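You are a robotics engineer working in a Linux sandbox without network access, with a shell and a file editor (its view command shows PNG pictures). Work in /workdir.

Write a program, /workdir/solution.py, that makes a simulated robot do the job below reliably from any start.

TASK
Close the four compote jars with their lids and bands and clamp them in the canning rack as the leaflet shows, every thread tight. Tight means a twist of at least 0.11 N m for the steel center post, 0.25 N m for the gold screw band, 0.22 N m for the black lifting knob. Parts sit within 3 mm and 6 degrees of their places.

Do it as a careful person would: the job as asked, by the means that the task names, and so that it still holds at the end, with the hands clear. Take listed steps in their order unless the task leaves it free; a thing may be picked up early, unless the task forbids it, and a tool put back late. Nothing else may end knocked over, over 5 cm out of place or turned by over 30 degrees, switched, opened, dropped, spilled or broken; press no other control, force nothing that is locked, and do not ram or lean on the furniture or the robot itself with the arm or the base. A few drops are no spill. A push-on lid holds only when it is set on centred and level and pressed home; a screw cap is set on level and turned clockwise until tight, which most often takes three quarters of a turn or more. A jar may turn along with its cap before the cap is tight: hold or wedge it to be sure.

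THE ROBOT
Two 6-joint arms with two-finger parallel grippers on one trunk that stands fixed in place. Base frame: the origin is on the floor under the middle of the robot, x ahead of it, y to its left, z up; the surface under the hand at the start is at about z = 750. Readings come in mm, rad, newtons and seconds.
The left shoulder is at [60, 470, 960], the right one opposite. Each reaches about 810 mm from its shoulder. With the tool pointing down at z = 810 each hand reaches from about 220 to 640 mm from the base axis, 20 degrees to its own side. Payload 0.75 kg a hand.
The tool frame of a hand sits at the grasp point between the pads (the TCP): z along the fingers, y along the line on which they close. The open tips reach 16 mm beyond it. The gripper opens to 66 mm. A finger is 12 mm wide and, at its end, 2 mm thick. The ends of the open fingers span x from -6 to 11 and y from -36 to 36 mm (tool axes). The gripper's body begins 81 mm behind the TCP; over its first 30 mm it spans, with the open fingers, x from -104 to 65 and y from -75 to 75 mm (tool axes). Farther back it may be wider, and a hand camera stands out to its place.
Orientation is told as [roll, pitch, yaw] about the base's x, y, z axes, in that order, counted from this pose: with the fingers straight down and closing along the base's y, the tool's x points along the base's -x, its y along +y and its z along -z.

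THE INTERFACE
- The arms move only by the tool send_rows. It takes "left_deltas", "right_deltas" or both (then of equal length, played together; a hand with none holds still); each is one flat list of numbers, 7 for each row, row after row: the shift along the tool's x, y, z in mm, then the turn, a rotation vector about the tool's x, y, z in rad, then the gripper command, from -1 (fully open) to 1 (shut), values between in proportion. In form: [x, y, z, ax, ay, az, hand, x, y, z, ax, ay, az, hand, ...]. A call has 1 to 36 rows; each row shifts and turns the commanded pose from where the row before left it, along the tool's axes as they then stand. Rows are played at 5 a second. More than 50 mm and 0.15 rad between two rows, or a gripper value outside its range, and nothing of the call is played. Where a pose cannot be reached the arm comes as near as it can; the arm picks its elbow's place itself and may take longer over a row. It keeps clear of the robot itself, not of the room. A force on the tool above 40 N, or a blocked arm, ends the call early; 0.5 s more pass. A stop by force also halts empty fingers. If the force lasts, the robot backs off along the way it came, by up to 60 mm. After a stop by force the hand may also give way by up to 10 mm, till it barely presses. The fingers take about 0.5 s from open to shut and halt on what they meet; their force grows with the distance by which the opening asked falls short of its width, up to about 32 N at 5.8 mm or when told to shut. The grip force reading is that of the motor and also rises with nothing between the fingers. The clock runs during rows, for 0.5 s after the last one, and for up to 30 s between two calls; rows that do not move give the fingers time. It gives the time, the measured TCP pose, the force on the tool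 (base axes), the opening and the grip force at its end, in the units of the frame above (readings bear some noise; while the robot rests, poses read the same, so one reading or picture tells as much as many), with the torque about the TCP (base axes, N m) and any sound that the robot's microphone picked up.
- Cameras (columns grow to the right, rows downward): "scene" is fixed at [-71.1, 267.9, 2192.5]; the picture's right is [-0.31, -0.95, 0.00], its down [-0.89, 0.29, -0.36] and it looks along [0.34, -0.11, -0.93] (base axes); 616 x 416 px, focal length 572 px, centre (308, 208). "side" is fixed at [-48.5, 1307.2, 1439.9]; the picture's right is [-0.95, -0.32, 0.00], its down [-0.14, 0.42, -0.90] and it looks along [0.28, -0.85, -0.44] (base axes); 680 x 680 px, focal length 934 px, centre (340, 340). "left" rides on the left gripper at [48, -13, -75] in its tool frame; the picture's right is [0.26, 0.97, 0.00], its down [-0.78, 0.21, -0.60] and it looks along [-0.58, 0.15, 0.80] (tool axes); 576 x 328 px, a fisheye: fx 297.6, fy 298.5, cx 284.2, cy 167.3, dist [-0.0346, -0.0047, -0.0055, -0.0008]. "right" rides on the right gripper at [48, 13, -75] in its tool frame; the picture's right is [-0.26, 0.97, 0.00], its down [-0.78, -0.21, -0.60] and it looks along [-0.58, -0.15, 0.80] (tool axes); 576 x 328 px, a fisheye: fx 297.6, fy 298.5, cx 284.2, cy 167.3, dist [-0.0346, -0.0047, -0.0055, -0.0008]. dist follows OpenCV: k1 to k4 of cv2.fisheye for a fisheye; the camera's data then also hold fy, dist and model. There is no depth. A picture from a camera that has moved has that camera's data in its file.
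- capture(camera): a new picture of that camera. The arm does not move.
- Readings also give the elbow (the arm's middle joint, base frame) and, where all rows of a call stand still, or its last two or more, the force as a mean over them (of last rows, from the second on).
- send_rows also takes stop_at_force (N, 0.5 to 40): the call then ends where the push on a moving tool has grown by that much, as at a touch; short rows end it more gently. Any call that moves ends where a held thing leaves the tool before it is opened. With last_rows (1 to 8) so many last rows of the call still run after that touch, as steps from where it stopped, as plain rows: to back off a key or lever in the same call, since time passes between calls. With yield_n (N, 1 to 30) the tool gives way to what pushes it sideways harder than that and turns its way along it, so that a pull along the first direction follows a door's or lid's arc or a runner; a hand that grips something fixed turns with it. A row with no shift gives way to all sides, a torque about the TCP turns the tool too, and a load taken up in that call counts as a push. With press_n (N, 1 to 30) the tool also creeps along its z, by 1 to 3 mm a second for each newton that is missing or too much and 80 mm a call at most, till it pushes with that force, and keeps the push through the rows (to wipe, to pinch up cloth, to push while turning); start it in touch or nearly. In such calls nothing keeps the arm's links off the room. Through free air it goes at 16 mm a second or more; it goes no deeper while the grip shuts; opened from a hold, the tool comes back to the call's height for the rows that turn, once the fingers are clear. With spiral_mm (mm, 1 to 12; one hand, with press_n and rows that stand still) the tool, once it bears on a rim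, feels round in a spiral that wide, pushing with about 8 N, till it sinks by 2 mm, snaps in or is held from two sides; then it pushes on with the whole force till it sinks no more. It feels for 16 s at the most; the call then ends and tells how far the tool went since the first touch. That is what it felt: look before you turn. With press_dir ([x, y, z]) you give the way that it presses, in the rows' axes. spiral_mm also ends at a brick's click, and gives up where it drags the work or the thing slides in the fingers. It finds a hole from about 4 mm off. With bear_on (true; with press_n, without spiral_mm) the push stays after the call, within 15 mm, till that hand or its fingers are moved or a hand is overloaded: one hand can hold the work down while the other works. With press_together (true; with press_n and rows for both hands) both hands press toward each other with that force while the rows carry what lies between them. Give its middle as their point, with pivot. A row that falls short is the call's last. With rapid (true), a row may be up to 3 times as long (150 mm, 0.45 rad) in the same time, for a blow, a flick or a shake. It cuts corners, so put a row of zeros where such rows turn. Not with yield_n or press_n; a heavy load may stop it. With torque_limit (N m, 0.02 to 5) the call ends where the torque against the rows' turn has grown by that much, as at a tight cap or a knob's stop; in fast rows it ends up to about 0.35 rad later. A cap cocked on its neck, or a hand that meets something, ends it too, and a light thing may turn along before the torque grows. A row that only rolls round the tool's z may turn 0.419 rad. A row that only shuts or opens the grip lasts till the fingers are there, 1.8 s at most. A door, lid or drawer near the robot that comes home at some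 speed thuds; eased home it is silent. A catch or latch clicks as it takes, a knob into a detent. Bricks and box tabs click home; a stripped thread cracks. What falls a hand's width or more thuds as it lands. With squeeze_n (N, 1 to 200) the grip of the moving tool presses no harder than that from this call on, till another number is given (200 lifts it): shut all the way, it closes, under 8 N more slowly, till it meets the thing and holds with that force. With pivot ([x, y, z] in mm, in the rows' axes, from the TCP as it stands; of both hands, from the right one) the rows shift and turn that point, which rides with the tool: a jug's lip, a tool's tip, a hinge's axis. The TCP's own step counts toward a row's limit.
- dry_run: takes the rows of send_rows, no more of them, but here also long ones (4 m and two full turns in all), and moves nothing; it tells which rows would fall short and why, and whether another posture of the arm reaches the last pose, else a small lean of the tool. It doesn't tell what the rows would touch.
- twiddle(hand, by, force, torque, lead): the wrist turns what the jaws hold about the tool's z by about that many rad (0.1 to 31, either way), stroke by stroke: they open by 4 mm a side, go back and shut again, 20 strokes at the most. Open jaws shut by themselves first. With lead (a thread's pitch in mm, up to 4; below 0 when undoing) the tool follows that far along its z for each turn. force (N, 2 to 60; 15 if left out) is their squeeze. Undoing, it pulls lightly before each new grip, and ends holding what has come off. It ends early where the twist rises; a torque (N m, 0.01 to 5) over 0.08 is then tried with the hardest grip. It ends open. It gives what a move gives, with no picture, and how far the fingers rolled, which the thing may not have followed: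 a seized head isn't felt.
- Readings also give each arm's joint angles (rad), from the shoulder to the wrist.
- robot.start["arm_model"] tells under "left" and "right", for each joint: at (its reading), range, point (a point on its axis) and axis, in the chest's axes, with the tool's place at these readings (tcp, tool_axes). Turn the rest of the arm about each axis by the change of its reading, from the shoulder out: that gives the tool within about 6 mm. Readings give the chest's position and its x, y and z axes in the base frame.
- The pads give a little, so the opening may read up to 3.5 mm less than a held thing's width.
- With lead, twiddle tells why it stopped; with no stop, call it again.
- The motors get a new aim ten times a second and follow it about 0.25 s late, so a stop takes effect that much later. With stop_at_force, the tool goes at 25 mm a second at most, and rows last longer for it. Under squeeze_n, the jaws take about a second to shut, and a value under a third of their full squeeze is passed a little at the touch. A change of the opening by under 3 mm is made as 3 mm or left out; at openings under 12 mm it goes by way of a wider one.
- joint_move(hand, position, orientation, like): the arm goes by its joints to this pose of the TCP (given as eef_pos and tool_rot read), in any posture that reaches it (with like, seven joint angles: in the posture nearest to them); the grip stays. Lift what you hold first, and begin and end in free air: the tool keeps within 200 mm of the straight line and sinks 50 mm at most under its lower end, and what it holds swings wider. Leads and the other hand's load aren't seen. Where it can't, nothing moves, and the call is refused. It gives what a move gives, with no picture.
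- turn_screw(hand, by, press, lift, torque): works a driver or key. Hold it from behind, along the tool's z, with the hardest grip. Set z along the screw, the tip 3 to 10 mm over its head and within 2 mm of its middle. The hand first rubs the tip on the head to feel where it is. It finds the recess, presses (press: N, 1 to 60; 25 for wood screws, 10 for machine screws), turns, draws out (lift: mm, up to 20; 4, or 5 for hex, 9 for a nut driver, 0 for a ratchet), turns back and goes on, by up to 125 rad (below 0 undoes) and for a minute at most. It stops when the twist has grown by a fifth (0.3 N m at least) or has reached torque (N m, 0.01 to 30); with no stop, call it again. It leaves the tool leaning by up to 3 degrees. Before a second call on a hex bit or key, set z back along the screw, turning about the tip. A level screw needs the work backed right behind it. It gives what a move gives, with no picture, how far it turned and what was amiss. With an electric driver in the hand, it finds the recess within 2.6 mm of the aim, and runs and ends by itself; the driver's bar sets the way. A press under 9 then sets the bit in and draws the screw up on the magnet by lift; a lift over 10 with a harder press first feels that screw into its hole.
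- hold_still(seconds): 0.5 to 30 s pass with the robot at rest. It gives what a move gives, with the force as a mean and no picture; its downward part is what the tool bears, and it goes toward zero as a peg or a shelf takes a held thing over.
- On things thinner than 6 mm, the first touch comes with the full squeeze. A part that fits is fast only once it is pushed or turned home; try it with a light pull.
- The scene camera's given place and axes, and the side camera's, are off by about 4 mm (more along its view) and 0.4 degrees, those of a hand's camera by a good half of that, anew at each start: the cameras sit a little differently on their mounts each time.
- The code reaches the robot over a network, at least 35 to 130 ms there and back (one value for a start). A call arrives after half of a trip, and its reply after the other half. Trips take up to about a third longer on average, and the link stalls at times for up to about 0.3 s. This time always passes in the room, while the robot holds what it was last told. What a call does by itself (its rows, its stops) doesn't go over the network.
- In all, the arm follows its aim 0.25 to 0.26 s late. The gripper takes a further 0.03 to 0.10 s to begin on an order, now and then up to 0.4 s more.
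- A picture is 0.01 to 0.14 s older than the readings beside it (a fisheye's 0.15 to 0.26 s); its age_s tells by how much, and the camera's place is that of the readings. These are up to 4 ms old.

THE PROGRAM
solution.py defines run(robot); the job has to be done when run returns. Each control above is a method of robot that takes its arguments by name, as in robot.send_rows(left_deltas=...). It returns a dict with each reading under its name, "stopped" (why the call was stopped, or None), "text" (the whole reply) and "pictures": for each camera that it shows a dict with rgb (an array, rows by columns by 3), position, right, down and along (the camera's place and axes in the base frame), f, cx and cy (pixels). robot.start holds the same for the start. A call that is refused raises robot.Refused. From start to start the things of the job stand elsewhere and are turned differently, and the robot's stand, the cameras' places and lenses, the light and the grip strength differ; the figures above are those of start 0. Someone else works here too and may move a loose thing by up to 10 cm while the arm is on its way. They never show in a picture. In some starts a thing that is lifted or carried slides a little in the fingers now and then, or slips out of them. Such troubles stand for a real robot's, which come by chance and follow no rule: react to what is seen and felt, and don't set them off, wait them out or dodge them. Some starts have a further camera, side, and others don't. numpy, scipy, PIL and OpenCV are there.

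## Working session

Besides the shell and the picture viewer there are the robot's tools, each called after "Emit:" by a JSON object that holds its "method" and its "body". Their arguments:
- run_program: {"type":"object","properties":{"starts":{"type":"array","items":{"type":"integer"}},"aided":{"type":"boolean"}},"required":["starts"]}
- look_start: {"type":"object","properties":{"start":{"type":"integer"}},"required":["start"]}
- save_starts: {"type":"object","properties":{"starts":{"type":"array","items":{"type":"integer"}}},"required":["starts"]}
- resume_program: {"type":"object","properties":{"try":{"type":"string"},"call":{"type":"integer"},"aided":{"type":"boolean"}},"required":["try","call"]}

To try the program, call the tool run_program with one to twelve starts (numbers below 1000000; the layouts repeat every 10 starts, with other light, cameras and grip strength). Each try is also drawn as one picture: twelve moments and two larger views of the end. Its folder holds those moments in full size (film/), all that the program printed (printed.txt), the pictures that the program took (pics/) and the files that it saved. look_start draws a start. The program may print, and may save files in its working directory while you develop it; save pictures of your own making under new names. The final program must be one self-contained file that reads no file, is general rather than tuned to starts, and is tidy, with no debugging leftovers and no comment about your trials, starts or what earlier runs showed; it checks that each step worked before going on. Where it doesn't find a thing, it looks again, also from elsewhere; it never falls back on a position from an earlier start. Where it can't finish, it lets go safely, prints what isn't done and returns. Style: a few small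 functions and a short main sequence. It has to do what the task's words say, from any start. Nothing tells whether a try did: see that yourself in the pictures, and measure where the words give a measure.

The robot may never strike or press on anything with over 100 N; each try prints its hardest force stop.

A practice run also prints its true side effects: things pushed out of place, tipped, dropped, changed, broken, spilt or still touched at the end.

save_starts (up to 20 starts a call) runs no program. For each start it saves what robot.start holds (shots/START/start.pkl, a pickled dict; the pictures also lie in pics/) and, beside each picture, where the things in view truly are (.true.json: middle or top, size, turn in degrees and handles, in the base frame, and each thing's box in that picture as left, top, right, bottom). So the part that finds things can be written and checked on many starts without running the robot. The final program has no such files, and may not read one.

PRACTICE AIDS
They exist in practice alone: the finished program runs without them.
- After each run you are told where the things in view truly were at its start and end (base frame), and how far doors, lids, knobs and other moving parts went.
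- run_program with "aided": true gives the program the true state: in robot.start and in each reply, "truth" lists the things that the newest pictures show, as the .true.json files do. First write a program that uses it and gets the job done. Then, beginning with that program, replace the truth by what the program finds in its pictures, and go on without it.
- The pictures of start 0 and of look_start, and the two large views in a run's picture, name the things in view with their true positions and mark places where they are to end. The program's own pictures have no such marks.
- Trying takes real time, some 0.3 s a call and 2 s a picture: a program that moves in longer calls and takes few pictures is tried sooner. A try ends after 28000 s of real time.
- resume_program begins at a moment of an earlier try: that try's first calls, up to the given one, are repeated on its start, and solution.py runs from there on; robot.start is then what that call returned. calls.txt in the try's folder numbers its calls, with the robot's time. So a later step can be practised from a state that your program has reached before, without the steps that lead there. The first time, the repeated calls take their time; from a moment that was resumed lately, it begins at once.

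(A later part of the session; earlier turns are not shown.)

Emit:
{"method": "run_program", "body": {"starts": [21,22,25,26,29,30], "aided": true}}

```text
start 21: the program ran to its end; ended at 253 s after 134 calls; force stops 0; side effects: none; picture: runs/011_start21/film.png
truly, at the start (base frame, mm): apple compote jar middle [282.0, 340.0, 793.0], turned 81.0 degrees; glass jar lid middle [260.0, 118.0, 765.0], turned -123.0 degrees; blueberry compote jar middle [297.0, 263.0, 793.0], turned 95.0 degrees; glass jar lid middle [296.0, -159.0, 769.0], turned -87.0 degrees; apple compote jar middle [291.0, 468.0, 793.0], turned 3.0 degrees; glass jar lid middle [542.0, -189.0, 769.0], turned -26.0 degrees; blueberry compote jar middle [540.0, 270.0, 793.0], turned -104.0 degrees; glass jar lid middle [502.0, -273.0, 769.0], turned 74.0 degrees; hold-down plate middle [521.0, 460.0, 769.0], turned -139.0 degrees; red collar middle [525.0, 12.0, 768.0], turned -18.0 degrees; steel center post middle [328.0, 70.0, 810.0], turned -90.0 degrees; gold screw band middle [421.0, -92.0, 772.0], turned -105.0 degrees; gold screw band middle [283.0, -304.0, 768.0], turned 0.0 degrees; gold screw band middle [418.0, -176.0, 772.0], turned -90.0 degrees; gold screw band middle [363.0, -271.0, 772.0], turned 25.0 degrees; black lifting knob middle [427.0, -6.0, 774.0], turned 0.0 degrees
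truly, at the end (base frame, mm): apple compote jar middle [282.0, 340.0, 793.0], turned 81.0 degrees; glass jar lid middle [259.0, 118.0, 765.0], turned -123.0 degrees; blueberry compote jar middle [297.0, 263.0, 793.0], turned 94.0 degrees; glass jar lid middle [296.0, -159.0, 769.0], turned -87.0 degrees; apple compote jar middle [291.0, 468.0, 793.0], turned 3.0 degrees; glass jar lid middle [542.0, -189.0, 769.0], turned -26.0 degrees; blueberry compote jar middle [540.0, 270.0, 793.0], turned -104.0 degrees; glass jar lid middle [502.0, -273.0, 769.0], turned 74.0 degrees; hold-down plate middle [464.0, 132.0, 850.0], turned -178.0 degrees; red collar middle [525.0, 12.0, 768.0], turned -18.0 degrees; steel center post middle [465.0, 131.0, 830.0], turned 55.0 degrees; gold screw band middle [421.0, -92.0, 772.0], turned -105.0 degrees; gold screw band middle [283.0, -304.0, 768.0], turned 1.0 degrees; gold screw band middle [418.0, -176.0, 772.0], turned -90.0 degrees; gold screw band middle [363.0, -271.0, 772.0], turned 25.0 degrees; black lifting knob middle [427.0, -6.0, 774.0], turned 0.0 degrees
1, in fetch
    thing = self.move_aside(hand, thing)
  File "/workdir/dev/job.py", line 111, in move_aside
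    raise Trouble(f'no way to move the {kind.name}')
hand.Trouble: no way to move the collar

start 22: the program ran to its end; ended at 380 s after 238 calls; force stops 0; side effects: none; picture: runs/011_start22/film.png
truly, at the start (base frame, mm): apple compote jar middle [470.0, 295.0, 793.0], turned -84.0 degrees; glass jar lid middle [335.0, -253.0, 769.0], turned -20.0 degrees; blueberry compote jar middle [340.0, -62.0, 793.0], turned -115.0 degrees; glass jar lid middle [478.0, -250.0, 769.0], turned 145.0 degrees; apple compote jar middle [357.0, 267.0, 793.0], turned -68.0 degrees; glass jar lid middle [310.0, -366.0, 765.0], turned -1.0 degrees; blueberry compote jar middle [483.0, 42.0, 793.0], turned -164.0 degrees; glass jar lid middle [352.0, -491.0, 769.0], turned -148.0 degrees; hold-down plate middle [646.0, 172.0, 769.0], turned 4.0 degrees; red collar middle [397.0, -266.0, 768.0], turned -168.0 degrees; steel center post middle [378.0, -180.0, 810.0], turned -90.0 degrees; gold screw band middle [564.0, -409.0, 772.0], turned 40.0 degrees; gold screw band middle [564.0, -500.0, 772.0], turned 19.0 degrees; gold screw band middle [419.0, -399.0, 772.0], turned 114.0 degrees; gold screw band middle [468.0, -504.0, 772.0], turned -90.0 degrees; black lifting knob middle [566.0, -328.0, 774.0], turned -148.0 degrees
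truly, at the end (base frame, mm): apple compote jar middle [470.0, 295.0, 793.0], turned -84.0 degrees; glass jar lid middle [335.0, -253.0, 769.0], turned -20.0 degrees; blueberry compote jar middle [340.0, -62.0, 793.0], turned -115.0 degrees; glass jar lid middle [475.0, -306.0, 769.0], turned 145.0 degrees; apple compote jar middle [357.0, 267.0, 793.0], turned -68.0 degrees; glass jar lid middle [309.0, -366.0, 765.0], turned -1.0 degrees; blueberry compote jar middle [483.0, 42.0, 793.0], turned -164.0 degrees; glass jar lid middle [352.0, -491.0, 769.0], turned -148.0 degrees; hold-down plate middle [371.0, 128.0, 769.0], turned 94.0 degrees; red collar middle [397.0, -266.0, 768.0], turned -168.0 degrees; steel center post middle [482.0, -167.0, 830.0], turned 70.0 degrees; gold screw band middle [564.0, -409.0, 772.0], turned 40.0 degrees; gold screw band middle [564.0, -500.0, 772.0], turned 19.0 degrees; gold screw band middle [419.0, -399.0, 772.0], turned 114.0 degrees; gold screw band middle [468.0, -504.0, 772.0], turned -90.0 degrees; black lifting knob middle [566.0, -328.0, 774.0], turned -148.0 degrees
  seat = self.fetch(name)
  File "/workdir/dev/job.py", line 152, in fetch
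    raise Trouble(f'the {name} could not be brought within reach')
hand.Trouble: the plate could not be brought within reach

start 25: the program ran to its end; ended at 312 s after 183 calls; force stops 0; side effects: none; picture: runs/011_start25/film.png
truly, at the start (base frame, mm): apple compote jar middle [597.0, 298.0, 793.0], turned -20.0 degrees; glass jar lid middle [259.0, 57.0, 765.0], turned 26.0 degrees; blueberry compote jar middle [428.0, 298.0, 793.0], turned 114.0 degrees; glass jar lid middle [260.0, 171.0, 765.0], turned -155.0 degrees; apple compote jar middle [326.0, 523.0, 793.0], turned 25.0 degrees; glass jar lid middle [545.0, -179.0, 769.0], turned 19.0 degrees; blueberry compote jar middle [294.0, 342.0, 793.0], turned 89.0 degrees; glass jar lid middle [323.0, -297.0, 765.0], turned 79.0 degrees; hold-down plate middle [499.0, 448.0, 769.0], turned -99.0 degrees; red collar middle [370.0, -38.0, 768.0], turned -124.0 degrees; steel center post middle [328.0, 70.0, 810.0], turned -90.0 degrees; gold screw band middle [456.0, 0.0, 772.0], turned -102.0 degrees; gold screw band middle [260.0, -100.0, 770.0], turned -1.0 degrees; gold screw band middle [514.0, -265.0, 772.0], turned 159.0 degrees; gold screw band middle [451.0, -157.0, 772.0], turned -171.0 degrees; black lifting knob middle [272.0, -32.0, 774.0], turned -137.0 degrees
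truly, at the end (base frame, mm): apple compote jar middle [597.0, 298.0, 793.0], turned -20.0 degrees; glass jar lid middle [258.0, 57.0, 764.0], turned 26.0 degrees; blueberry compote jar middle [428.0, 298.0, 793.0], turned 114.0 degrees; glass jar lid middle [260.0, 171.0, 765.0], turned -156.0 degrees; apple compote jar middle [326.0, 523.0, 793.0], turned 25.0 degrees; glass jar lid middle [545.0, -179.0, 769.0], turned 19.0 degrees; blueberry compote jar middle [294.0, 342.0, 793.0], turned 89.0 degrees; glass jar lid middle [323.0, -298.0, 765.0], turned 79.0 degrees; hold-down plate middle [464.0, 133.0, 850.0], turned -90.0 degrees; red collar middle [465.0, 133.0, 864.0], turned -66.0 degrees; steel center post middle [465.0, 134.0, 830.0], turned 51.0 degrees; gold screw band middle [456.0, 0.0, 772.0], turned -102.0 degrees; gold screw band middle [259.0, -100.0, 770.0], turned -1.0 degrees; gold screw band middle [514.0, -265.0, 772.0], turned 158.0 degrees; gold screw band middle [451.0, -157.0, 772.0], turned -171.0 degrees; black lifting knob middle [272.0, -32.0, 774.0], turned -137.0 degrees
de
    hand.grasp(thing, T, things)
    ~~~~~~~~~~^^^^^^^^^^^^^^^^^^
  File "/workdir/dev/hand.py", line 134, in grasp
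    raise Trouble(f'the {kind.name} has moved')
hand.Trouble: the knob has moved

start 26: the program ran to its end; ended at 621 s after 403 calls; force stops 0; side effects: canning knob is still touched; picture: runs/011_start26/film.png
truly, at the start (base frame, mm): apple compote jar middle [329.0, 104.0, 793.0], turned 117.0 degrees; glass jar lid middle [358.0, -362.0, 769.0], turned 23.0 degrees; blueberry compote jar middle [352.0, 316.0, 793.0], turned -66.0 degrees; glass jar lid middle [432.0, -189.0, 769.0], turned 165.0 degrees; apple compote jar middle [331.0, 416.0, 793.0], turned 149.0 degrees; glass jar lid middle [321.0, -189.0, 769.0], turned -91.0 degrees; blueberry compote jar middle [365.0, 231.0, 793.0], turned -164.0 degrees; glass jar lid middle [609.0, -308.0, 769.0], turned -102.0 degrees; hold-down plate middle [545.0, 254.0, 769.0], turned 113.0 degrees; red collar middle [359.0, -299.0, 768.0], turned -112.0 degrees; steel center post middle [378.0, -30.0, 810.0], turned -90.0 degrees; gold screw band middle [623.0, -98.0, 772.0], turned -96.0 degrees; gold screw band middle [564.0, -375.0, 772.0], turned 90.0 degrees; gold screw band middle [480.0, -405.0, 768.0], turned 104.0 degrees; gold screw band middle [559.0, -212.0, 772.0], turned -100.0 degrees; black lifting knob middle [536.0, -298.0, 774.0], turned 31.0 degrees
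truly, at the end (base frame, mm): apple compote jar middle [439.0, 351.0, 793.0], turned 164.0 degrees; glass jar lid middle [358.0, -362.0, 769.0], turned 24.0 degrees; blueberry compote jar middle [352.0, 316.0, 793.0], turned -66.0 degrees; glass jar lid middle [432.0, -189.0, 769.0], turned 165.0 degrees; apple compote jar middle [331.0, 416.0, 793.0], turned 149.0 degrees; glass jar lid middle [321.0, -189.0, 769.0], turned -91.0 degrees; blueberry compote jar middle [365.0, 231.0, 793.0], turned -164.0 degrees; glass jar lid middle [609.0, -308.0, 769.0], turned -102.0 degrees; hold-down plate middle [431.0, 108.0, 850.0], turned -177.0 degrees; red collar middle [431.0, 108.0, 864.0], turned -65.0 degrees; steel center post middle [431.0, 108.0, 830.0], turned 47.0 degrees; gold screw band middle [623.0, -98.0, 772.0], turned -96.0 degrees; gold screw band middle [564.0, -375.0, 772.0], turned 90.0 degrees; gold screw band middle [480.0, -405.0, 768.0], turned 105.0 degrees; gold screw band middle [559.0, -212.0, 772.0], turned -100.0 degrees; black lifting knob middle [431.0, 107.0, 892.0], turned -175.0 degrees
t, step)
    ~~~~~~~~~~~^^^^^^^^^^^^
  File "/workdir/dev/job.py", line 292, in insert
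    raise Trouble(f'the {kind.name} does not go onto its seat')
hand.Trouble: the knob does not go onto its seat

start 29: the program ran to its end; ended at 403 s after 249 calls; force stops 0; side effects: none; picture: runs/011_start29/film.png
truly, at the start (base frame, mm): apple compote jar middle [464.0, 112.0, 793.0], turned -64.0 degrees; glass jar lid middle [310.0, -344.0, 765.0], turned 51.0 degrees; blueberry compote jar middle [350.0, 240.0, 793.0], turned -84.0 degrees; glass jar lid middle [309.0, -52.0, 764.0], turned 122.0 degrees; apple compote jar middle [595.0, 117.0, 793.0], turned 44.0 degrees; glass jar lid middle [623.0, -330.0, 769.0], turned -36.0 degrees; blueberry compote jar middle [369.0, 334.0, 793.0], turned 113.0 degrees; glass jar lid middle [346.0, -226.0, 769.0], turned 91.0 degrees; hold-down plate middle [593.0, 344.0, 769.0], turned 139.0 degrees; red collar middle [568.0, -144.0, 768.0], turned 114.0 degrees; steel center post middle [378.0, -80.0, 810.0], turned -90.0 degrees; gold screw band middle [468.0, -170.0, 772.0], turned -90.0 degrees; gold screw band middle [427.0, -280.0, 772.0], turned -124.0 degrees; gold screw band middle [574.0, -232.0, 772.0], turned -161.0 degrees; gold screw band middle [324.0, -448.0, 767.0], turned 93.0 degrees; black lifting knob middle [540.0, -453.0, 763.0], turned -95.0 degrees
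truly, at the end (base frame, mm): apple compote jar middle [464.0, 112.0, 793.0], turned -65.0 degrees; glass jar lid middle [309.0, -344.0, 765.0], turned 50.0 degrees; blueberry compote jar middle [350.0, 240.0, 793.0], turned -85.0 degrees; glass jar lid middle [308.0, -52.0, 764.0], turned 122.0 degrees; apple compote jar middle [595.0, 117.0, 793.0], turned 44.0 degrees; glass jar lid middle [623.0, -330.0, 769.0], turned -37.0 degrees; blueberry compote jar middle [369.0, 334.0, 793.0], turned 113.0 degrees; glass jar lid middle [346.0, -226.0, 769.0], turned 90.0 degrees; hold-down plate middle [556.0, 337.0, 769.0], turned 140.0 degrees; red collar middle [555.0, -363.0, 768.0], turned 92.0 degrees; steel center post middle [462.0, -157.0, 830.0], turned 68.0 degrees; gold screw band middle [512.0, -310.0, 772.0], turned -112.0 degrees; gold screw band middle [427.0, -280.0, 772.0], turned -124.0 degrees; gold screw band middle [574.0, -232.0, 772.0], turned -161.0 degrees; gold screw band middle [324.0, -448.0, 767.0], turned 93.0 degrees; black lifting knob middle [540.0, -453.0, 763.0], turned -95.0 degrees
  seat = self.fetch(name)
  File "/workdir/dev/job.py", line 152, in fetch
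    raise Trouble(f'the {name} could not be brought within reach')
hand.Trouble: the plate could not be brought within reach

start 30: the program ran to its end; ended at 430 s after 276 calls; force stops 0; side effects: canning knob is still touched; picture: runs/011_start30/film.png
truly, at the start (base frame, mm): apple compote jar middle [665.0, 163.0, 775.0], turned -96.0 degrees; glass jar lid middle [439.0, -73.0, 769.0], turned 128.0 degrees; blueberry compote jar middle [374.0, 544.0, 793.0], turned -70.0 degrees; glass jar lid middle [260.0, 181.0, 765.0], turned -81.0 degrees; apple compote jar middle [414.0, 300.0, 793.0], turned 28.0 degrees; glass jar lid middle [284.0, -42.0, 769.0], turned 140.0 degrees; blueberry compote jar middle [326.0, 285.0, 793.0], turned 56.0 degrees; glass jar lid middle [284.0, -254.0, 769.0], turned 3.0 degrees; hold-down plate middle [570.0, 380.0, 769.0], turned 67.0 degrees; red collar middle [279.0, 16.0, 768.0], turned 108.0 degrees; steel center post middle [328.0, 70.0, 810.0], turned -90.0 degrees; gold screw band middle [511.0, -141.0, 772.0], turned 88.0 degrees; gold screw band middle [542.0, -250.0, 772.0], turned -64.0 degrees; gold screw band middle [364.0, -15.0, 772.0], turned -99.0 degrees; gold screw band middle [341.0, -180.0, 772.0], turned 64.0 degrees; black lifting knob middle [572.0, -124.0, 774.0], turned 73.0 degrees
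truly, at the end (base frame, mm): apple compote jar middle [665.0, 163.0, 775.0], turned -96.0 degrees; glass jar lid middle [439.0, -73.0, 769.0], turned 128.0 degrees; blueberry compote jar middle [374.0, 544.0, 793.0], turned -70.0 degrees; glass jar lid middle [259.0, 181.0, 764.0], turned -80.0 degrees; apple compote jar middle [414.0, 300.0, 793.0], turned 28.0 degrees; glass jar lid middle [284.0, -42.0, 769.0], turned 140.0 degrees; blueberry compote jar middle [326.0, 285.0, 793.0], turned 56.0 degrees; glass jar lid middle [284.0, -254.0, 769.0], turned 3.0 degrees; hold-down plate middle [457.0, 144.0, 850.0], turned 89.0 degrees; red collar middle [457.0, 144.0, 864.0], turned 161.0 degrees; steel center post middle [457.0, 144.0, 830.0], turned 53.0 degrees; gold screw band middle [511.0, -141.0, 772.0], turned 88.0 degrees; gold screw band middle [542.0, -250.0, 772.0], turned -64.0 degrees; gold screw band middle [364.0, -15.0, 772.0], turned -99.0 degrees; gold screw band middle [341.0, -180.0, 772.0], turned 64.0 degrees; black lifting knob middle [460.0, 141.0, 895.0], turned -78.0 degrees
(seat, step)
    ~~~~~~~~~~~^^^^^^^^^^^^
  File "/workdir/dev/job.py", line 284, in insert
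    raise Trouble(f'the {kind.name} has slid in the fingers')
hand.Trouble: the knob has slid in the fingers
```

```bash
cd /workdir; for s in 21 22 25 26 29 30; do grep "===" runs/011_start$s/log.txt | tr '\n' ' '; echo; done; grep -h "settled" runs/011_start*/log.txt | awk '{print $NF}' | sort | uniq -c; grep -v survey runs/011_start21/log.txt | cut -c1-170 | sed -n '13,140p'
```

```text
[25] === fit post t=63 [84] === fit plate t=230 [130] === fit collar t=303 
[73] === fit post t=150 [164] === fit plate t=341 
[25] === fit post t=61 [96] === fit plate t=235 [139] === fit collar t=302 [177] === fit knob t=361 
[78] === fit post t=163 [167] === fit plate t=354 [203] === fit collar t=409 [261] === fit knob t=493 
[95] === fit post t=193 [158] === fit plate t=353 
[25] === fit post t=67 [103] === fit plate t=260 [149] === fit collar t=333 [179] === fit knob t=378 
      6 0
     49 1
      2 10
     27 2
     14 3
      7 4
      7 5
      6 6
      9 7
      4 8
      4 9
      9 not
[22] calibrated left [0.37 -0.19 0.21 -3.02 -1.03 -3.03] [467.5 124.9 -0.00] rms 0.46 mount [48.1 -11.2 -73.5]
[24] travel left [300.0 620.0 1020.0] safe 862.00 err [1.55 -0.18 5.46] None
[25] === fit post t=63
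[27] travel left [323.1 65.4 918.0] safe 896.00 err [0.12 0.29 3.05] None
[28]   upright post [326.5 66.6 763.0] 0.67 97
[29] travel left [327.7 65.7 889.2] safe 897.18 err [0.52 3.12 -3.54] None
[30]   again [-0.21 0.04 0.81] 0.68 82
[32]     settled 2
[35]     settled 2
[36]   gripped True 17.50 [2.71 0.65 50.8] [0.90 -1.80 -0.50]
[36]   room 88.65
[37] travel left [466.9 126.0 860.0] safe 851.27 err [0.02 0.50 -3.26] None
[38]   held [0.30 -0.20 -0.86 0.12 0.30 -0.19] 0.79 76 at [2.37 0.42 51.6] gap 17.50
[38]   rack [-0.23 -0.50 0.68 -0.02 0.08 0.06] 0.97 153 at [467.3 124.4 762.7] [-0.02 0.08 -0.10]
[39]     settled 1
[39]   lined up 0 True [-1.92 -1.19 13.8 -0.03 0.47 -0.32]
[40]   held [0.04 0.00 -0.22 0.10 0.13 -0.37] 0.76 74 at [2.34 0.45 51.9] gap 17.50
[40]   rack [0.39 0.12 0.04 0.06 -0.04 -0.01] 0.99 148 at [467.7 124.5 762.7] [0.05 0.04 -0.11]
[44]     settled 4
[44]   lined up 0 True [-0.75 0.12 10.5 -0.17 0.14 -0.09]
[45]   enter [0.46 0.21 5.17 -0.11 -0.41 0.01] [-1.10 0.50 -0.20]
[46]   press [0.17 0.07 2.86 -0.18 -0.41 -0.04] [-1.90 1.80 2.00]
[47]   press [0.34 0.04 2.78 -0.19 -0.49 -0.03] [-1.10 1.10 4.10]
[49]     roll 2.58 0.02 p [467.1 124.0 835.9] None
[49]   stroke 0 False [-0.04 -1.94 1.13 -2.28 1.30 62.6] 17.90 None
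[50]   pull 0.18 [4.50 -4.70 -6.10]
[54]   rack [-2.94 0.76 0.13 0.02 0.02 1.47] 0.93 162 at [464.7 125.3 762.9] [0.06 0.06 1.37]
[54]   sighted post [0.01 0.74 0.61 0.07 -0.04 -1.85] 0.70 101
[56]     settled 2
[57]   gripped True 17.50 [0.47 0.10 50.9] [1.00 -0.80 -0.90]
[60]     roll 2.54 0.02 p [465.6 125.3 835.1] None
[60]   stroke 1 False [-0.52 -0.99 1.10 -0.41 0.14 125.4] 17.50 None
[64]   rack [-0.03 0.21 -0.05 -0.00 -0.02 -0.24] 0.97 164 at [464.7 125.5 762.8] [0.06 0.04 1.13]
[64]   sighted post [-0.09 0.65 -0.03 -0.09 -0.09 0.02] 0.67 97
[64]     settled 0
[65]   gripped True 17.50 [-0.11 -0.05 51.1] [3.00 -1.60 1.30]
[68]     roll 2.59 0.04 p [465.2 125.4 834.6] None
[68]   stroke 2 False [0.30 -0.54 0.50 -0.69 0.29 122.9] 17.50 None
[72]   rack [-0.17 0.05 0.21 0.04 0.02 -0.09] 0.95 164 at [464.5 125.5 763.0] [0.10 0.06 1.04]
[72]   sighted post [-0.14 0.83 -0.86 0.10 0.01 0.77] 0.72 103
[73]     settled 1
[74]   gripped True 17.50 [2.15 -0.16 49.8] [3.90 -4.30 -0.90]
[76]     roll 0.36 -0.18 p [464.7 124.8 833.0] stopped in row 31 (left hand): the torque grew by the amount asked; the commanded pose is now the measured one
[78]     roll 0.38 0.20 p [464.7 124.9 833.0] None
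[79]     roll 0.43 0.22 p [464.7 124.9 833.0] None
[80]     roll 0.48 0.25 p [464.6 124.8 833.0] None
[80]   stroke 3 True [1.49 -0.63 -0.06 0.00 -0.35 -116.2] 17.50 None
[84]   rack [-0.39 0.45 -0.62 -0.08 -0.11 -0.05] 0.92 190 at [464.1 126.0 762.4] [0.03 -0.06 0.99]
[84]   sighted post [-0.05 0.32 0.50 0.12 0.05 0.72] 0.86 124
[84] === fit plate t=230
[85] travel left [464.0 125.9 904.4] safe 916.60 err [1.26 0.02 4.02] None
[86]   rack [-0.38 -0.27 -0.32 0.04 0.11 0.01] 0.85 326 at [463.7 125.7 762.1] [0.07 0.05 1.00]
[87] travel left [300.0 620.0 1020.0] safe 916.28 err [-1.03 -1.40 1.87] None
[89] travel left [514.3 453.4 837.0] safe 815.00 err [-4.46 -1.07 -0.46] None
[90]   upright plate [523.8 453.7 761.2] 0.95 180
[91] travel left [524.4 454.2 810.7] safe 815.00 err [2.13 1.73 0.70] None
[92]   again [-0.14 -0.06 0.47] 0.87 129
[93]     settled 1
[102]     settled 8
[103]   gripped True 25.50 [0.05 -0.81 20.8] [1.30 0.40 0.20]
[103]   room 84.27
[104] travel left [463.9 125.5 919.4] safe 947.48 err [-7.54 -2.67 -5.76] None
[105]   held [-0.44 0.12 0.31 0.31 -0.20 -0.30] 0.74 82 at [0.50 0.10 20.5] gap 25.50
[105]   rack [0.00 -0.00 -0.06 -0.07 -0.05 0.00] 0.00 0 at [463.7 125.7 762.0] [0.00 0.00 1.00]
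[110]     settled 5
[110]   lined up 0 True [0.54 -0.30 44.0 -0.96 -0.66 0.25]
[111]   held [0.01 0.06 0.03 -0.07 -0.01 0.02] 0.71 79 at [0.49 0.16 20.5] gap 25.50
[111]   rack [0.00 -0.00 -0.06 -0.07 -0.05 0.00] 0.00 0 at [463.7 125.7 762.0] [0.00 0.00 1.00]
[118]     settled 7
[118]   lined up 0 True [0.65 -0.74 41.0 -0.67 -0.68 0.04]
[119]   enter [-0.09 -0.82 34.6 -0.42 -0.08 0.12] [-1.10 1.60 1.50]
[120]   down [0.78 -0.54 28.4 -0.28 0.08 0.04] [0.90 0.50 -1.20]
[121]   down [-0.29 0.03 21.7 0.28 0.56 -0.28] [-1.20 3.20 -0.90]
[122]   down [-0.11 0.09 15.1 0.57 0.89 -0.26] [-1.10 1.70 -0.50]
[123]   down [-0.29 0.37 9.43 -0.24 0.02 -0.20] [7.50 -4.90 -2.20]
[124]   down [-0.21 0.40 1.94 -0.09 0.15 -0.09] [-0.60 0.70 0.40]
[125]   press [-0.23 0.88 -0.22 0.03 0.26 -0.07] [4.20 -2.10 7.70]
[126]   press [-0.05 0.74 -0.27 0.07 0.13 -0.04] [1.60 -0.90 9.90]
[130]   rack [0.32 -0.13 -0.14 -0.06 -0.04 0.00] 0.67 16 at [464.1 125.6 761.9] [0.01 0.01 1.00]
[130]   sighted plate [-0.29 0.45 -0.66 0.11 0.02 0.39] 0.78 107
[130] === fit collar t=303
[131] travel left [300.0 620.0 1020.0] safe 916.28 err [0.05 -0.17 3.81] None
[133] travel left [505.3 22.2 835.0] safe 895.38 err [-0.76 -2.96 3.27] None
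[134]   upright collar [523.3 5.72 762.5] 0.87 48
[134] Traceback (most recent call last):
  File "solution.py", line 5, in run
    try: main(robot)
         ~~~~^^^^^^^
  File "solution.py", line 12, in main
    job.fit(name)
    ~~~~~~~^^^^^^
  File "/workdir/dev/job.py", line 351, in fit
    seat = self.fetch(name)
  File "/workdir/dev/job.py", line 151, in fetch
    thing = self.move_aside(hand, thing)
  File "/workdir/dev/job.py", line 111, in move_aside
    raise Trouble(f'no way to move the {kind.name}')
hand.Trouble: no way to move the collar
```

```bash
cd /workdir; grep -v "survey\|settled" runs/011_start26/log.txt | cut -c1-150 | awk '/=== fit plate/{p=1} p' | head -120
```

```text
[167] === fit plate t=354
[168] travel left [424.9 102.3 904.2] safe 916.40 err [-0.06 -0.09 2.48] None
[169]   rack [0.54 -0.50 -0.10 -0.02 -0.08 -0.03] 0.86 326 at [425.5 101.8 762.1] [-0.03 -0.08 1.48]
[170] travel left [300.0 620.0 1020.0] safe 916.31 err [0.55 -1.22 5.48] None
[172] travel left [538.2 252.9 837.0] safe 815.00 err [-2.04 -1.77 3.28] None
[173]   upright plate [538.7 250.8 760.6] 0.94 171
[174] travel left [539.1 250.0 810.1] safe 815.00 err [2.75 -0.09 -1.31] None
[175]   again [-0.18 -0.17 -0.05] 0.82 115
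[180]   gripped True 25.50 [1.74 -0.42 22.0] [-2.30 1.30 3.20]
[180]   room 71.42
[181] travel left [426.9 101.9 920.6] safe 947.51 err [-3.43 0.40 -8.31] None
[182]   held [0.07 -0.47 0.14 -0.21 -0.25 -0.14] 0.80 86 at [1.28 0.03 21.8] gap 25.50
[182]   rack [-0.00 0.00 -0.10 0.04 0.08 -0.00] 0.00 0 at [425.5 101.8 762.0] [-0.00 -0.00 1.48]
[186]   lined up 0 True [1.18 0.46 39.8 -0.04 -0.20 0.01]
[187]   held [0.06 -0.02 0.02 0.02 0.05 0.02] 0.78 83 at [1.26 0.09 21.8] gap 25.50
[187]   rack [-0.00 0.00 -0.10 0.04 0.08 -0.00] 0.00 0 at [425.5 101.8 762.0] [-0.00 -0.00 1.48]
[189]   lined up 0 True [-0.67 -0.59 40.6 -0.41 0.28 -0.10]
[190]   enter [-0.39 -0.27 34.9 -0.07 -0.10 -0.10] [-1.30 1.50 0.30]
[191]   down [-1.17 -1.14 34.2 -0.22 0.08 -0.05] [-2.10 2.90 3.40]
[192]   press [-0.40 -0.34 29.6 0.13 -0.30 -0.05] [0.30 -0.20 -1.30]
[193]   down [0.03 -0.27 23.7 0.31 -0.50 -0.03] [0.50 -0.40 0.30]
[194]   down [-0.49 -0.27 18.1 -0.02 -0.13 -0.09] [5.10 -3.80 -2.30]
[195]   down [0.57 0.29 13.4 -0.03 -0.35 0.05] [2.10 -1.20 0.30]
[196]   down [-0.31 -0.40 7.59 -0.08 -0.30 -0.26] [-1.40 2.00 -2.00]
[197]   down [-0.70 -0.89 3.25 0.00 -0.41 -0.25] [-1.00 1.90 -1.10]
[198]   press [0.61 0.31 -0.21 0.19 -0.48 -0.21] [-0.30 0.30 3.00]
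[199]   press [0.57 0.36 -0.33 0.13 -0.40 -0.21] [3.40 -3.50 9.90]
[203]   rack [-0.10 0.07 -0.17 0.04 0.07 0.00] 0.58 14 at [425.4 101.9 761.9] [0.00 -0.00 1.48]
[203]   sighted plate [0.23 0.16 -0.31 0.19 -0.00 -0.26] 0.89 117
[203] === fit collar t=409
[204] travel left [300.0 620.0 1020.0] safe 916.31 err [0.60 -0.24 6.21] None
[206] travel right [351.9 -300.8 835.0] safe 815.00 err [4.56 1.04 2.44] None
[207]   upright collar [361.9 -304.1 763.2] 0.91 50
[207] move aside collar right [361.9 -304.1 769.7] to [336.0 7.81] tilt 0.20
[208] travel right [362.6 -303.7 810.2] safe 815.00 err [0.19 -1.55 0.66] None
[209]   again [-0.26 -0.40 0.51] 0.87 47
[219]   gripped True 19.70 [1.18 -0.07 19.9] [0.70 1.30 0.30]
[220] travel right [336.6 8.74 803.9] safe 899.81 err [-2.77 0.49 -0.30] None
[221]   held [0.36 0.50 -1.06 1.33 0.21 0.00] 0.68 23 at [0.62 0.28 21.0] gap 19.70
[223]   set down [-0.88 -0.46 1.26] [-2.10 -5.10 8.80]
[227] travel right [300.0 -620.0 1020.0] safe 895.41 err [1.21 3.03 3.15] None
[228] travel left [336.0 7.81 835.0] safe 916.31 err [-3.39 0.23 3.70] None
[229]   upright collar [322.0 11.1 763.4] 0.94 51
[230] travel left [322.6 10.7 810.4] safe 895.41 err [2.29 0.11 -3.38] None
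[231]   again [-0.57 -0.27 0.67] 0.89 48
[246]   gripped False 19.00 [0.10 -1.34 17.0] [-0.40 1.60 4.50]
[246]   room 79.39
[247] travel left [425.5 101.8 915.6] safe 920.71 err [3.08 2.63 -2.42] None
[248]   held [0.70 -0.46 -0.98 -0.82 0.33 -0.00] 0.66 21 at [-0.74 -0.07 18.0] gap 19.00
[248]   rack [-0.31 0.02 -0.69 0.04 0.16 -0.46] 0.70 86 at [425.2 101.8 761.4] [0.01 0.09 1.02]
[249]   lined up 0 True [0.56 -0.46 26.0 -0.53 -0.34 0.30]
[250]   held [0.13 0.01 -0.20 0.03 -0.04 -0.00] 0.66 21 at [-0.85 0.00 18.2] gap 19.00
[250]   rack [-0.00 0.54 -0.53 0.02 -0.06 0.18] 0.78 76 at [425.2 102.4 760.9] [0.03 0.02 1.19]
[250]   lined up 0 True [0.56 -0.95 26.3 -0.48 -0.31 0.12]
[251]   enter [0.10 0.20 19.8 0.04 -0.18 -0.18] [0.80 0.50 1.50]
[252]   down [0.45 -0.94 16.1 -0.04 -0.19 -0.11] [0.40 0.20 0.80]
[253]   down [-0.12 0.40 10.9 0.45 -0.08 0.39] [-1.00 1.00 0.10]
[254]   down [0.18 -0.80 5.51 0.45 -0.09 0.18] [-2.90 2.10 0.00]
[255]   down [0.34 -1.43 5.07 0.30 -0.11 0.20] [-3.00 3.70 4.30]
[256]   press [0.13 -1.45 1.80 0.40 -0.07 0.23] [3.30 -3.50 11.1]
[257]   press [0.14 -1.35 1.72 0.39 0.09 0.32] [2.10 -1.90 9.60]
[261]   rack [0.06 0.07 0.85 0.05 0.08 0.42] 0.78 105 at [425.2 102.4 761.7] [0.08 0.10 1.62]
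[261]   sighted collar [0.02 -0.58 1.34 -0.03 -0.15 0.00] 0.95 40
[261] === fit knob t=493
[262] travel left [300.0 620.0 1020.0] safe 915.95 err [0.22 -1.21 3.87] None
[264] travel right [528.5 -300.4 847.0] safe 825.00 err [-4.57 -0.78 -0.97] None
[265]   upright knob [538.3 -302.7 762.9] 0.34 34
[265]   tilted [541.8 -303.4 760.5] [-0.21 0.04 0.98] 0.40 39
[265] move aside knob right [538.3 -302.7 775.4] to [342.2 1.85] tilt 0.01
[266] travel right [539.1 -302.5 817.9] safe 825.89 err [1.21 -4.54 -0.73] None
[267]   again [-0.01 -0.41 0.48] 0.32 32
[272]   gripped True 32.30 [0.12 -0.07 24.8] [0.00 -1.00 7.60]
[273] travel right [342.3 2.07 808.8] safe 904.71 err [-3.05 -2.71 -4.44] None
[274]   slid? 0.22 0.31 [10.6 2.85 -1.75 7.24 -32.8 -0.44]
[274]   held [-0.13 0.13 0.26 0.16 0.85 0.00] 0.22 16 at [0.21 0.16 24.5] gap 32.30
[276]   set down [-0.81 1.10 1.88] [-4.70 -6.70 7.80]
[280] travel right [300.0 -620.0 1020.0] safe 895.11 err [2.03 2.96 9.15] None
[281] travel left [342.2 1.85 847.0] safe 915.95 err [-2.94 -0.71 2.81] None
[282]   upright knob [330.5 10.0 762.0] 0.25 25
[282]   tilted [329.0 9.76 757.0] [0.10 -0.05 0.99] 0.29 29
[283] travel left [342.2 1.85 877.0] safe 895.11 err [-1.41 3.12 -10.5] None
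[284]   upright knob [330.6 10.2 764.1] 0.37 37
[284]   tilted [330.0 9.40 765.6] [0.02 0.03 1.00] 0.45 45
[285] travel left [331.4 10.3 819.1] safe 895.11 err [3.11 -1.18 -2.01] None
[286]   again [-1.03 -0.26 0.62] 0.34 34
[301]   gripped False 32.30 [1.35 1.03 27.5] [3.10 -5.20 -0.10]
[301]   room 101.15
[302] travel left [425.0 103.5 925.7] safe 928.22 err [1.91 0.35 4.36] None
[303]   slid? 0.23 0.31 [1.16 -1.38 1.44 -2.86 -4.16 0.04]
[303]   held [0.46 -0.53 1.09 0.31 -0.97 0.02] 0.23 18 at [0.89 -0.49 26.4] gap 32.30
[303]   rack [0.69 -0.14 -0.42 -0.02 -0.02 0.05] 0.53 70 at [425.9 102.3 761.3] [0.07 0.08 1.67]
[304]   lined up 0 True [-1.69 -0.36 15.4 -0.10 0.81 0.33]
[305]   slid? 0.22 0.34 [1.34 0.80 -0.22 3.18 -4.88 0.01]
[305]   held [0.38 -0.26 0.02 -0.96 -1.73 0.00] 0.22 17 at [0.51 -0.74 26.4] gap 32.30
[305]   rack [-0.46 0.33 -0.03 -0.01 -0.08 0.95] 0.69 72 at [425.4 102.6 761.3] [0.06 0.00 2.63]
[311]   lined up 0 True [-0.67 0.12 10.6 -0.13 0.27 -0.12]
[312]   enter [-0.99 -0.03 10.2 -0.41 0.11 -0.17] [1.80 -0.50 5.20]
[313]   down [-0.83 0.01 10.1 -0.33 -0.06 -0.18] [-0.60 0.20 4.80]
[314]   press [-0.81 -0.04 10.1 -0.24 -0.01 -0.10] [1.90 -2.10 7.30]
[316]   slid? 0.25 0.27 [9.66 -0.04 3.11 1.04 -34.2 0.63]
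[316]   held [-0.37 -0.01 -0.28 0.21 0.41 0.00] 0.25 19 at [1.26 -0.49 26.7] gap 32.10
[316]   rack [-0.26 0.26 0.83 -0.09 -0.07 0.38] 0.50 64 at [425.2 102.9 762.1] [-0.02 -0.07 3.02]
[326]   lined up 1 True [-0.80 -0.26 11.8 -0.42 0.56 -0.65]
[327]   enter [-1.79 -0.49 9.31 -0.41 0.58 -0.67] [-2.30 3.40 4.10]
[328]   down [-1.92 -0.68 9.25 -0.60 0.49 -0.09] [-2.70 2.20 5.60]
[329]   press [-1.83 -0.64 9.15 -0.57 0.45 0.02] [3.20 -3.70 11.8]
[331]   slid? 0.28 0.27 [-0.03 -0.22 -0.14 -0.61 0.09 0.00]
[331]   held [-0.05 -0.16 -0.11 -0.43 0.11 0.00] 0.28 21 at [1.31 -0.65 26.8] gap 32.10
[331]   rack [0.10 -0.05 -0.61 -0.03 0.07 -0.15] 0.75 88 at [425.3 102.8 761.5] [-0.05 -0.01 2.86]
[337]   lined up 2 True [-0.35 -0.59 11.1 -0.09 0.10 0.43]
[338]   enter [-2.00 -0.61 9.61 -0.14 0.35 0.66] [-0.40 2.20 7.40]
[339]   down [-1.98 -0.54 9.60 -0.16 0.34 0.07] [-1.80 1.40 6.10]
[340]   press [-1.80 -0.42 9.51 -0.12 0.29 -0.04] [-1.10 -0.10 9.70]
[342]   slid? 0.23 0.27 [4.86 0.48 -0.61 2.17 -16.6 0.29]
[342]   held [-0.10 0.10 0.15 0.25 0.20 0.00] 0.23 17 at [1.41 -0.55 26.6] gap 32.30
[342]   rack [0.80 -0.04 0.59 0.02 -0.06 -0.13] 0.79 90 at [426.1 102.8 762.1] [-0.03 -0.06 2.73]
[344]   lined up 3 True [-0.30 -0.60 10.4 -0.00 0.29 0.46]
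[345]   enter [-1.02 0.94 9.83 0.03 0.05 0.23] [-4.40 3.20 3.70]
[346]   down [-1.21 0.87 9.70 -0.01 0.10 0.08] [-5.20 2.90 7.40]
[347]   press [-1.38 0.82 8.87 -0.15 0.16 0.23] [2.10 -4.30 13.0]
```

```bash
cd /workdir; grep -v "survey\|settled" runs/011_start30/log.txt | cut -c1-150 | awk '/=== fit collar/{p=1} p' | head -90;  grep -v "settled" runs/011_start25/log.txt | cut -c1-150 | awk '/=== fit knob/{p=1} p' | head -12; for s in 22 29; do grep -v "settled" runs/011_start$s/log.txt | cut -c1-150 | awk '/=== fit plate/{p=1} p' | grep "move aside\|upright\|set down"; done
```

```text
[149] === fit collar t=333
[150] travel left [300.0 620.0 1020.0] safe 916.27 err [-2.06 -0.00 5.73] None
[152] travel left [277.7 10.4 835.0] safe 895.44 err [2.55 3.16 -1.38] None
[153]   upright collar [278.3 12.2 762.8] 0.78 43
[154] travel left [278.7 11.6 809.8] safe 815.00 err [1.48 0.39 -0.09] None
[155]   again [0.31 -0.24 0.16] 0.85 46
[164]   gripped True 19.50 [0.36 -0.46 18.4] [0.10 -2.00 -0.90]
[164]   room 98.87
[165] travel left [464.0 126.8 916.9] safe 920.67 err [0.09 2.01 -1.41] None
[166]   held [0.17 -0.82 -1.18 -0.89 0.86 -0.00] 0.64 21 at [-0.44 -0.29 19.6] gap 19.50
[166]   rack [-0.91 0.58 -0.55 -0.09 0.12 -0.31] 0.68 80 at [463.0 127.6 761.5] [-0.04 -0.02 -2.01]
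[169]   lined up 0 True [-0.05 -1.24 26.9 -0.29 -0.26 -0.00]
[170]   held [0.21 -0.10 -0.34 -0.11 -0.07 -0.00] 0.70 23 at [-0.64 -0.17 19.9] gap 19.50
[170]   rack [0.20 0.26 0.07 0.11 -0.02 0.08] 0.78 80 at [463.2 127.9 761.6] [0.07 -0.04 -1.93]
[170]   lined up 0 True [0.06 -1.22 26.5 -0.43 -0.22 -0.08]
[171]   enter [0.26 -0.36 17.4 0.54 -0.35 -0.13] [-3.80 2.90 -0.50]
[172]   down [0.13 -1.73 14.4 -0.04 -0.27 -0.15] [3.20 -3.60 -0.30]
[173]   down [-0.26 0.89 7.93 0.73 -0.31 0.08] [1.20 -1.20 3.20]
[174]   down [-0.21 0.63 1.70 0.91 -0.29 -0.08] [-0.80 -1.20 2.10]
[175]   press [-0.27 0.20 1.50 0.93 -0.32 -0.20] [-2.20 1.70 6.90]
[179]   rack [0.02 -0.60 -0.21 -0.00 0.04 0.19] 0.77 100 at [463.2 127.3 761.3] [0.07 0.00 -1.74]
[179]   sighted collar [0.36 -0.56 1.20 -0.14 -0.12 0.00] 0.95 41
[179] === fit knob t=378
[180] travel left [300.0 620.0 1020.0] safe 915.55 err [0.79 0.57 8.02] None
[182] travel right [562.6 -134.8 847.0] safe 825.00 err [-1.40 2.03 -0.46] None
[183]   upright knob [576.4 -125.3 761.8] 0.27 28
[183]   tilted [580.8 -124.0 758.1] [-0.20 -0.05 0.98] 0.37 37
[183] move aside knob right [578.3 -124.7 770.3] to [297.8 25.6] tilt 11.93
[184] travel right [569.9 -126.9 815.0] safe 824.09 err [-1.95 -5.75 -15.1] None
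[185]   again [0.30 -0.49 1.92] 0.30 30
[194]   gripped True 32.40 [3.54 -0.88 25.1] [0.60 0.80 5.70]
[195] travel right [299.7 26.9 809.2] safe 830.16 err [-5.53 -0.72 -4.63] None
[196]   slid? 0.26 0.38 [0.22 -0.79 2.51 -4.42 0.13 0.00]
[196]   held [0.22 -0.79 2.51 -4.42 0.13 0.00] 0.38 27 at [3.45 0.78 22.6] gap 32.40
[199]   set down [0.40 2.30 3.38] [-2.20 -4.40 6.10]
[203] travel right [300.0 -620.0 1020.0] safe 825.00 err [-4.51 0.12 3.36] None
[204] travel left [297.8 25.6 847.0] safe 894.63 err [-2.83 -1.45 1.43] None
[205]   upright knob [289.8 21.6 763.0] 0.33 33
[205]   tilted [290.9 20.8 763.8] [-0.05 0.05 1.00] 0.41 41
[206] travel left [290.4 20.8 820.0] safe 827.97 err [3.18 2.30 -1.91] None
[207]   again [-0.41 0.73 -0.19] 0.38 38
[213]   gripped True 32.70 [-0.61 -0.17 24.7] [0.30 -0.90 0.10]
[213]   room 116.01
[214] travel left [462.4 128.0 922.5] safe 925.08 err [0.65 -0.38 -5.88] None
[215]   slid? 0.24 0.37 [0.07 0.19 0.11 3.25 0.87 0.01]
[215]   held [0.07 0.19 0.11 3.25 0.87 0.01] 0.37 27 at [-0.80 0.24 24.6] gap 32.70
[215]   rack [-0.10 0.85 -0.20 -0.00 0.03 -0.18] 0.74 82 at [463.2 128.1 761.1] [0.06 0.03 -1.91]
[216]   lined up 0 True [0.68 -0.78 13.3 -0.74 -0.36 0.91]
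[217]   slid? 0.33 0.34 [0.08 0.21 0.06 0.96 -0.30 0.00]
[217]   held [0.09 0.14 0.09 0.80 -0.30 0.00] 0.33 24 at [-0.93 0.14 24.5] gap 32.70
[217]   rack [-0.08 0.10 -0.21 0.04 0.02 0.32] 0.91 86 at [463.1 128.2 760.9] [0.11 0.05 -1.59]
[217]   lined up 0 True [0.80 -0.67 13.6 0.01 -0.65 0.59]
[218]   enter [0.26 -0.75 11.1 0.04 -0.35 0.74] [-1.60 0.20 6.10]
[219]   down [0.26 -0.79 11.0 -0.05 -0.09 0.12] [-1.00 0.20 5.80]
[220]   press [0.51 -1.08 10.7 -0.14 -0.15 0.05] [0.40 -0.60 6.80]
[222]   slid? 0.32 0.33 [-0.36 2.08 0.67 9.10 1.75 0.64]
[222]   held [-0.01 -0.16 -0.12 -0.44 0.04 0.00] 0.32 23 at [-0.79 0.16 24.6] gap 32.70
[222]   rack [-0.09 -0.04 0.32 -0.05 -0.05 -0.18] 0.83 78 at [463.0 128.2 761.2] [0.06 0.00 -1.77]
[230]   lined up 1 True [0.57 -0.77 13.2 -0.78 -0.12 0.19]
[231]   enter [0.42 -1.20 10.4 -0.68 0.03 0.14] [-3.20 2.40 4.10]
[232]   down [0.52 -1.33 10.3 -0.67 0.01 0.10] [-3.50 2.30 5.60]
[233]   press [0.52 -1.33 10.3 -0.67 0.02 0.10] [-0.30 -1.20 8.40]
[235]   slid? 0.30 0.27 [-0.63 -0.05 0.02 -0.04 2.50 0.00]
[235]   held [-0.17 -0.11 0.08 -0.08 0.83 -0.00] 0.30 22 at [-0.66 0.32 24.6] gap 32.70
[235]   rack [-0.02 -0.14 -0.22 -0.02 0.03 0.05] 0.88 88 at [463.0 128.1 761.0] [0.04 0.03 -1.72]
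[247]   lined up 2 False [0.74 -0.75 13.2 -0.58 -0.75 0.04]
[248]   enter [0.34 -0.69 10.9 -0.35 -0.73 0.03] [1.00 -0.50 4.70]
[249]   down [0.52 -1.07 10.8 -0.49 -0.35 -0.02] [-3.90 2.70 6.60]
[250]   press [0.92 -1.34 9.54 -0.70 -0.17 0.50] [0.60 -0.60 4.30]
[251]   down [0.82 -1.16 9.57 -0.64 -0.14 0.49] [2.40 -2.00 8.50]
[252]   press [0.88 -1.26 9.53 -0.69 -0.16 0.50] [1.90 -1.70 8.00]
[254]   slid? 0.32 0.32 [-0.04 0.05 0.12 0.48 -0.12 0.00]
[254]   held [-0.01 -0.02 0.16 0.34 -0.19 0.00] 0.32 23 at [-0.62 0.32 24.4] gap 32.70
[254]   rack [-1.65 2.97 0.29 -0.03 -0.03 0.31] 0.83 74 at [461.4 131.1 761.3] [0.01 0.00 -1.41]
[263]   lined up 3 True [0.48 -0.71 13.0 -0.79 -0.19 0.36]
[264]   enter [0.82 0.56 11.4 -0.32 -0.21 0.27] [-2.60 2.10 8.10]
[265]   down [-0.77 -1.16 9.50 -0.36 -0.03 -0.15] [0.50 0.00 4.40]
[266]   down [-0.58 -1.30 9.31 -0.32 -0.05 0.18] [-1.70 0.90 7.30]
[267]   press [-0.55 -1.39 9.32 -0.33 -0.05 0.18] [-2.70 -0.40 9.10]
[269]   slid? 0.30 0.35 [0.04 0.63 0.02 3.37 -0.32 0.00]
[269]   held [0.18 -0.09 0.21 1.14 -1.16 -0.00] 0.30 22 at [-0.51 0.13 24.2] gap 32.70
[269]   rack [-1.18 3.12 -0.27 0.04 0.05 0.29] 0.83 75 at [460.3 134.2 761.1] [0.05 0.05 -1.11]
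[271]   lined up 4 True [0.51 -0.49 13.1 -0.50 -0.15 -0.04]
[272]   enter [-0.44 -1.79 11.0 -0.59 0.02 -0.05] [-0.80 -0.40 6.40]
[273]   down [-0.37 -2.02 10.9 -0.51 0.04 -0.10] [-2.10 1.70 7.80]
[274]   press [-0.49 -2.56 10.2 -0.70 -0.06 -0.10] [3.00 -3.60 4.60]
[276]   slid? 0.29 0.37 [0.01 1.00 -0.37 3.68 0.45 -0.01]
[276]   held [-0.05 0.38 -0.31 1.31 0.82 0.00] 0.29 20 at [-0.94 0.19 24.5] gap 32.10
[276] Traceback (most recent call last):
  File "solution.py", line 5, in run
[177] === fit knob t=361
[178] travel left [300.0 620.0 1020.0] safe 915.93 err [-0.57 -1.69 6.90] None
[179] survey band(448,-4)0.71 band(442,-162)0.70 band(505,-272)0.69 band(246,-104)0.54 lid(535,-185)0.62 lid(247,168)0.39 lid(245,54)0.38 lid(313,-305
[180] travel left [260.8 -35.5 847.0] safe 915.93 err [0.15 0.84 -2.61] None
[181]   upright knob [262.1 -33.5 763.3] 0.35 35
[181]   tilted [233.8 -4.07 761.3] [1.00 0.00 0.09] 0.64 27
[181] move aside knob left [246.3 -4.02 762.4] to [288.2 -8.43] tilt 84.66
[182] travel left [277.7 -3.91 805.1] safe 820.30 err [4.32 2.45 -0.54] None
[183]   again [4.76 2.11 0.29] 0.20 17
[183] Traceback (most recent call last):
  File "solution.py", line 5, in run
    try: main(robot)
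[170]   upright plate [643.7 180.3 760.9] 0.95 192
[170] move aside plate left [643.8 180.2 768.4] to [366.7 135.4] tilt 0.48
[186]   set down [0.14 -1.24 0.89] [-1.80 1.90 6.10]
[191]   upright plate [366.3 133.9 761.7] 0.91 165
[191] move aside plate left [366.3 133.8 769.2] to [366.7 135.4] tilt 0.40
[203]   set down [1.83 -0.50 0.66] [0.80 -0.80 5.20]
[208]   upright plate [368.5 135.3 761.7] 0.90 162
[208] move aside plate left [368.6 135.3 769.2] to [366.7 135.4] tilt 0.42
[219]   set down [0.74 -0.64 0.40] [-0.50 0.70 5.70]
[224]   upright plate [367.3 135.4 761.5] 0.93 168
[224] move aside plate left [367.3 135.3 769.0] to [366.7 135.4] tilt 0.34
[235]   set down [0.77 -0.40 0.53] [0.60 -0.80 6.70]
[164]   upright plate [589.8 344.6 759.4] 0.91 163
[164] move aside plate left [589.8 344.6 766.9] to [552.9 339.7] tilt 0.64
[175]   set down [1.08 -0.81 -0.97] [-0.40 -0.30 0.20]
[180]   upright plate [554.7 338.9 761.8] 0.93 165
[180] move aside plate left [554.7 338.9 769.3] to [552.9 339.7] tilt 0.37
[196]   set down [1.07 -0.11 -0.30] [-4.10 0.60 0.90]
[201]   upright plate [553.6 340.0 759.8] 0.93 163
[201] move aside plate left [553.7 340.0 767.3] to [552.9 339.7] tilt 0.62
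[217]   set down [-0.64 -0.05 -1.59] [2.30 0.20 0.00]
[222]   upright plate [551.9 340.5 760.5] 0.94 166
[222] move aside plate left [551.9 340.4 768.0] to [552.9 339.7] tilt 0.63
[246]   set down [0.54 -1.98 -1.88] [-2.90 1.10 2.30]
```

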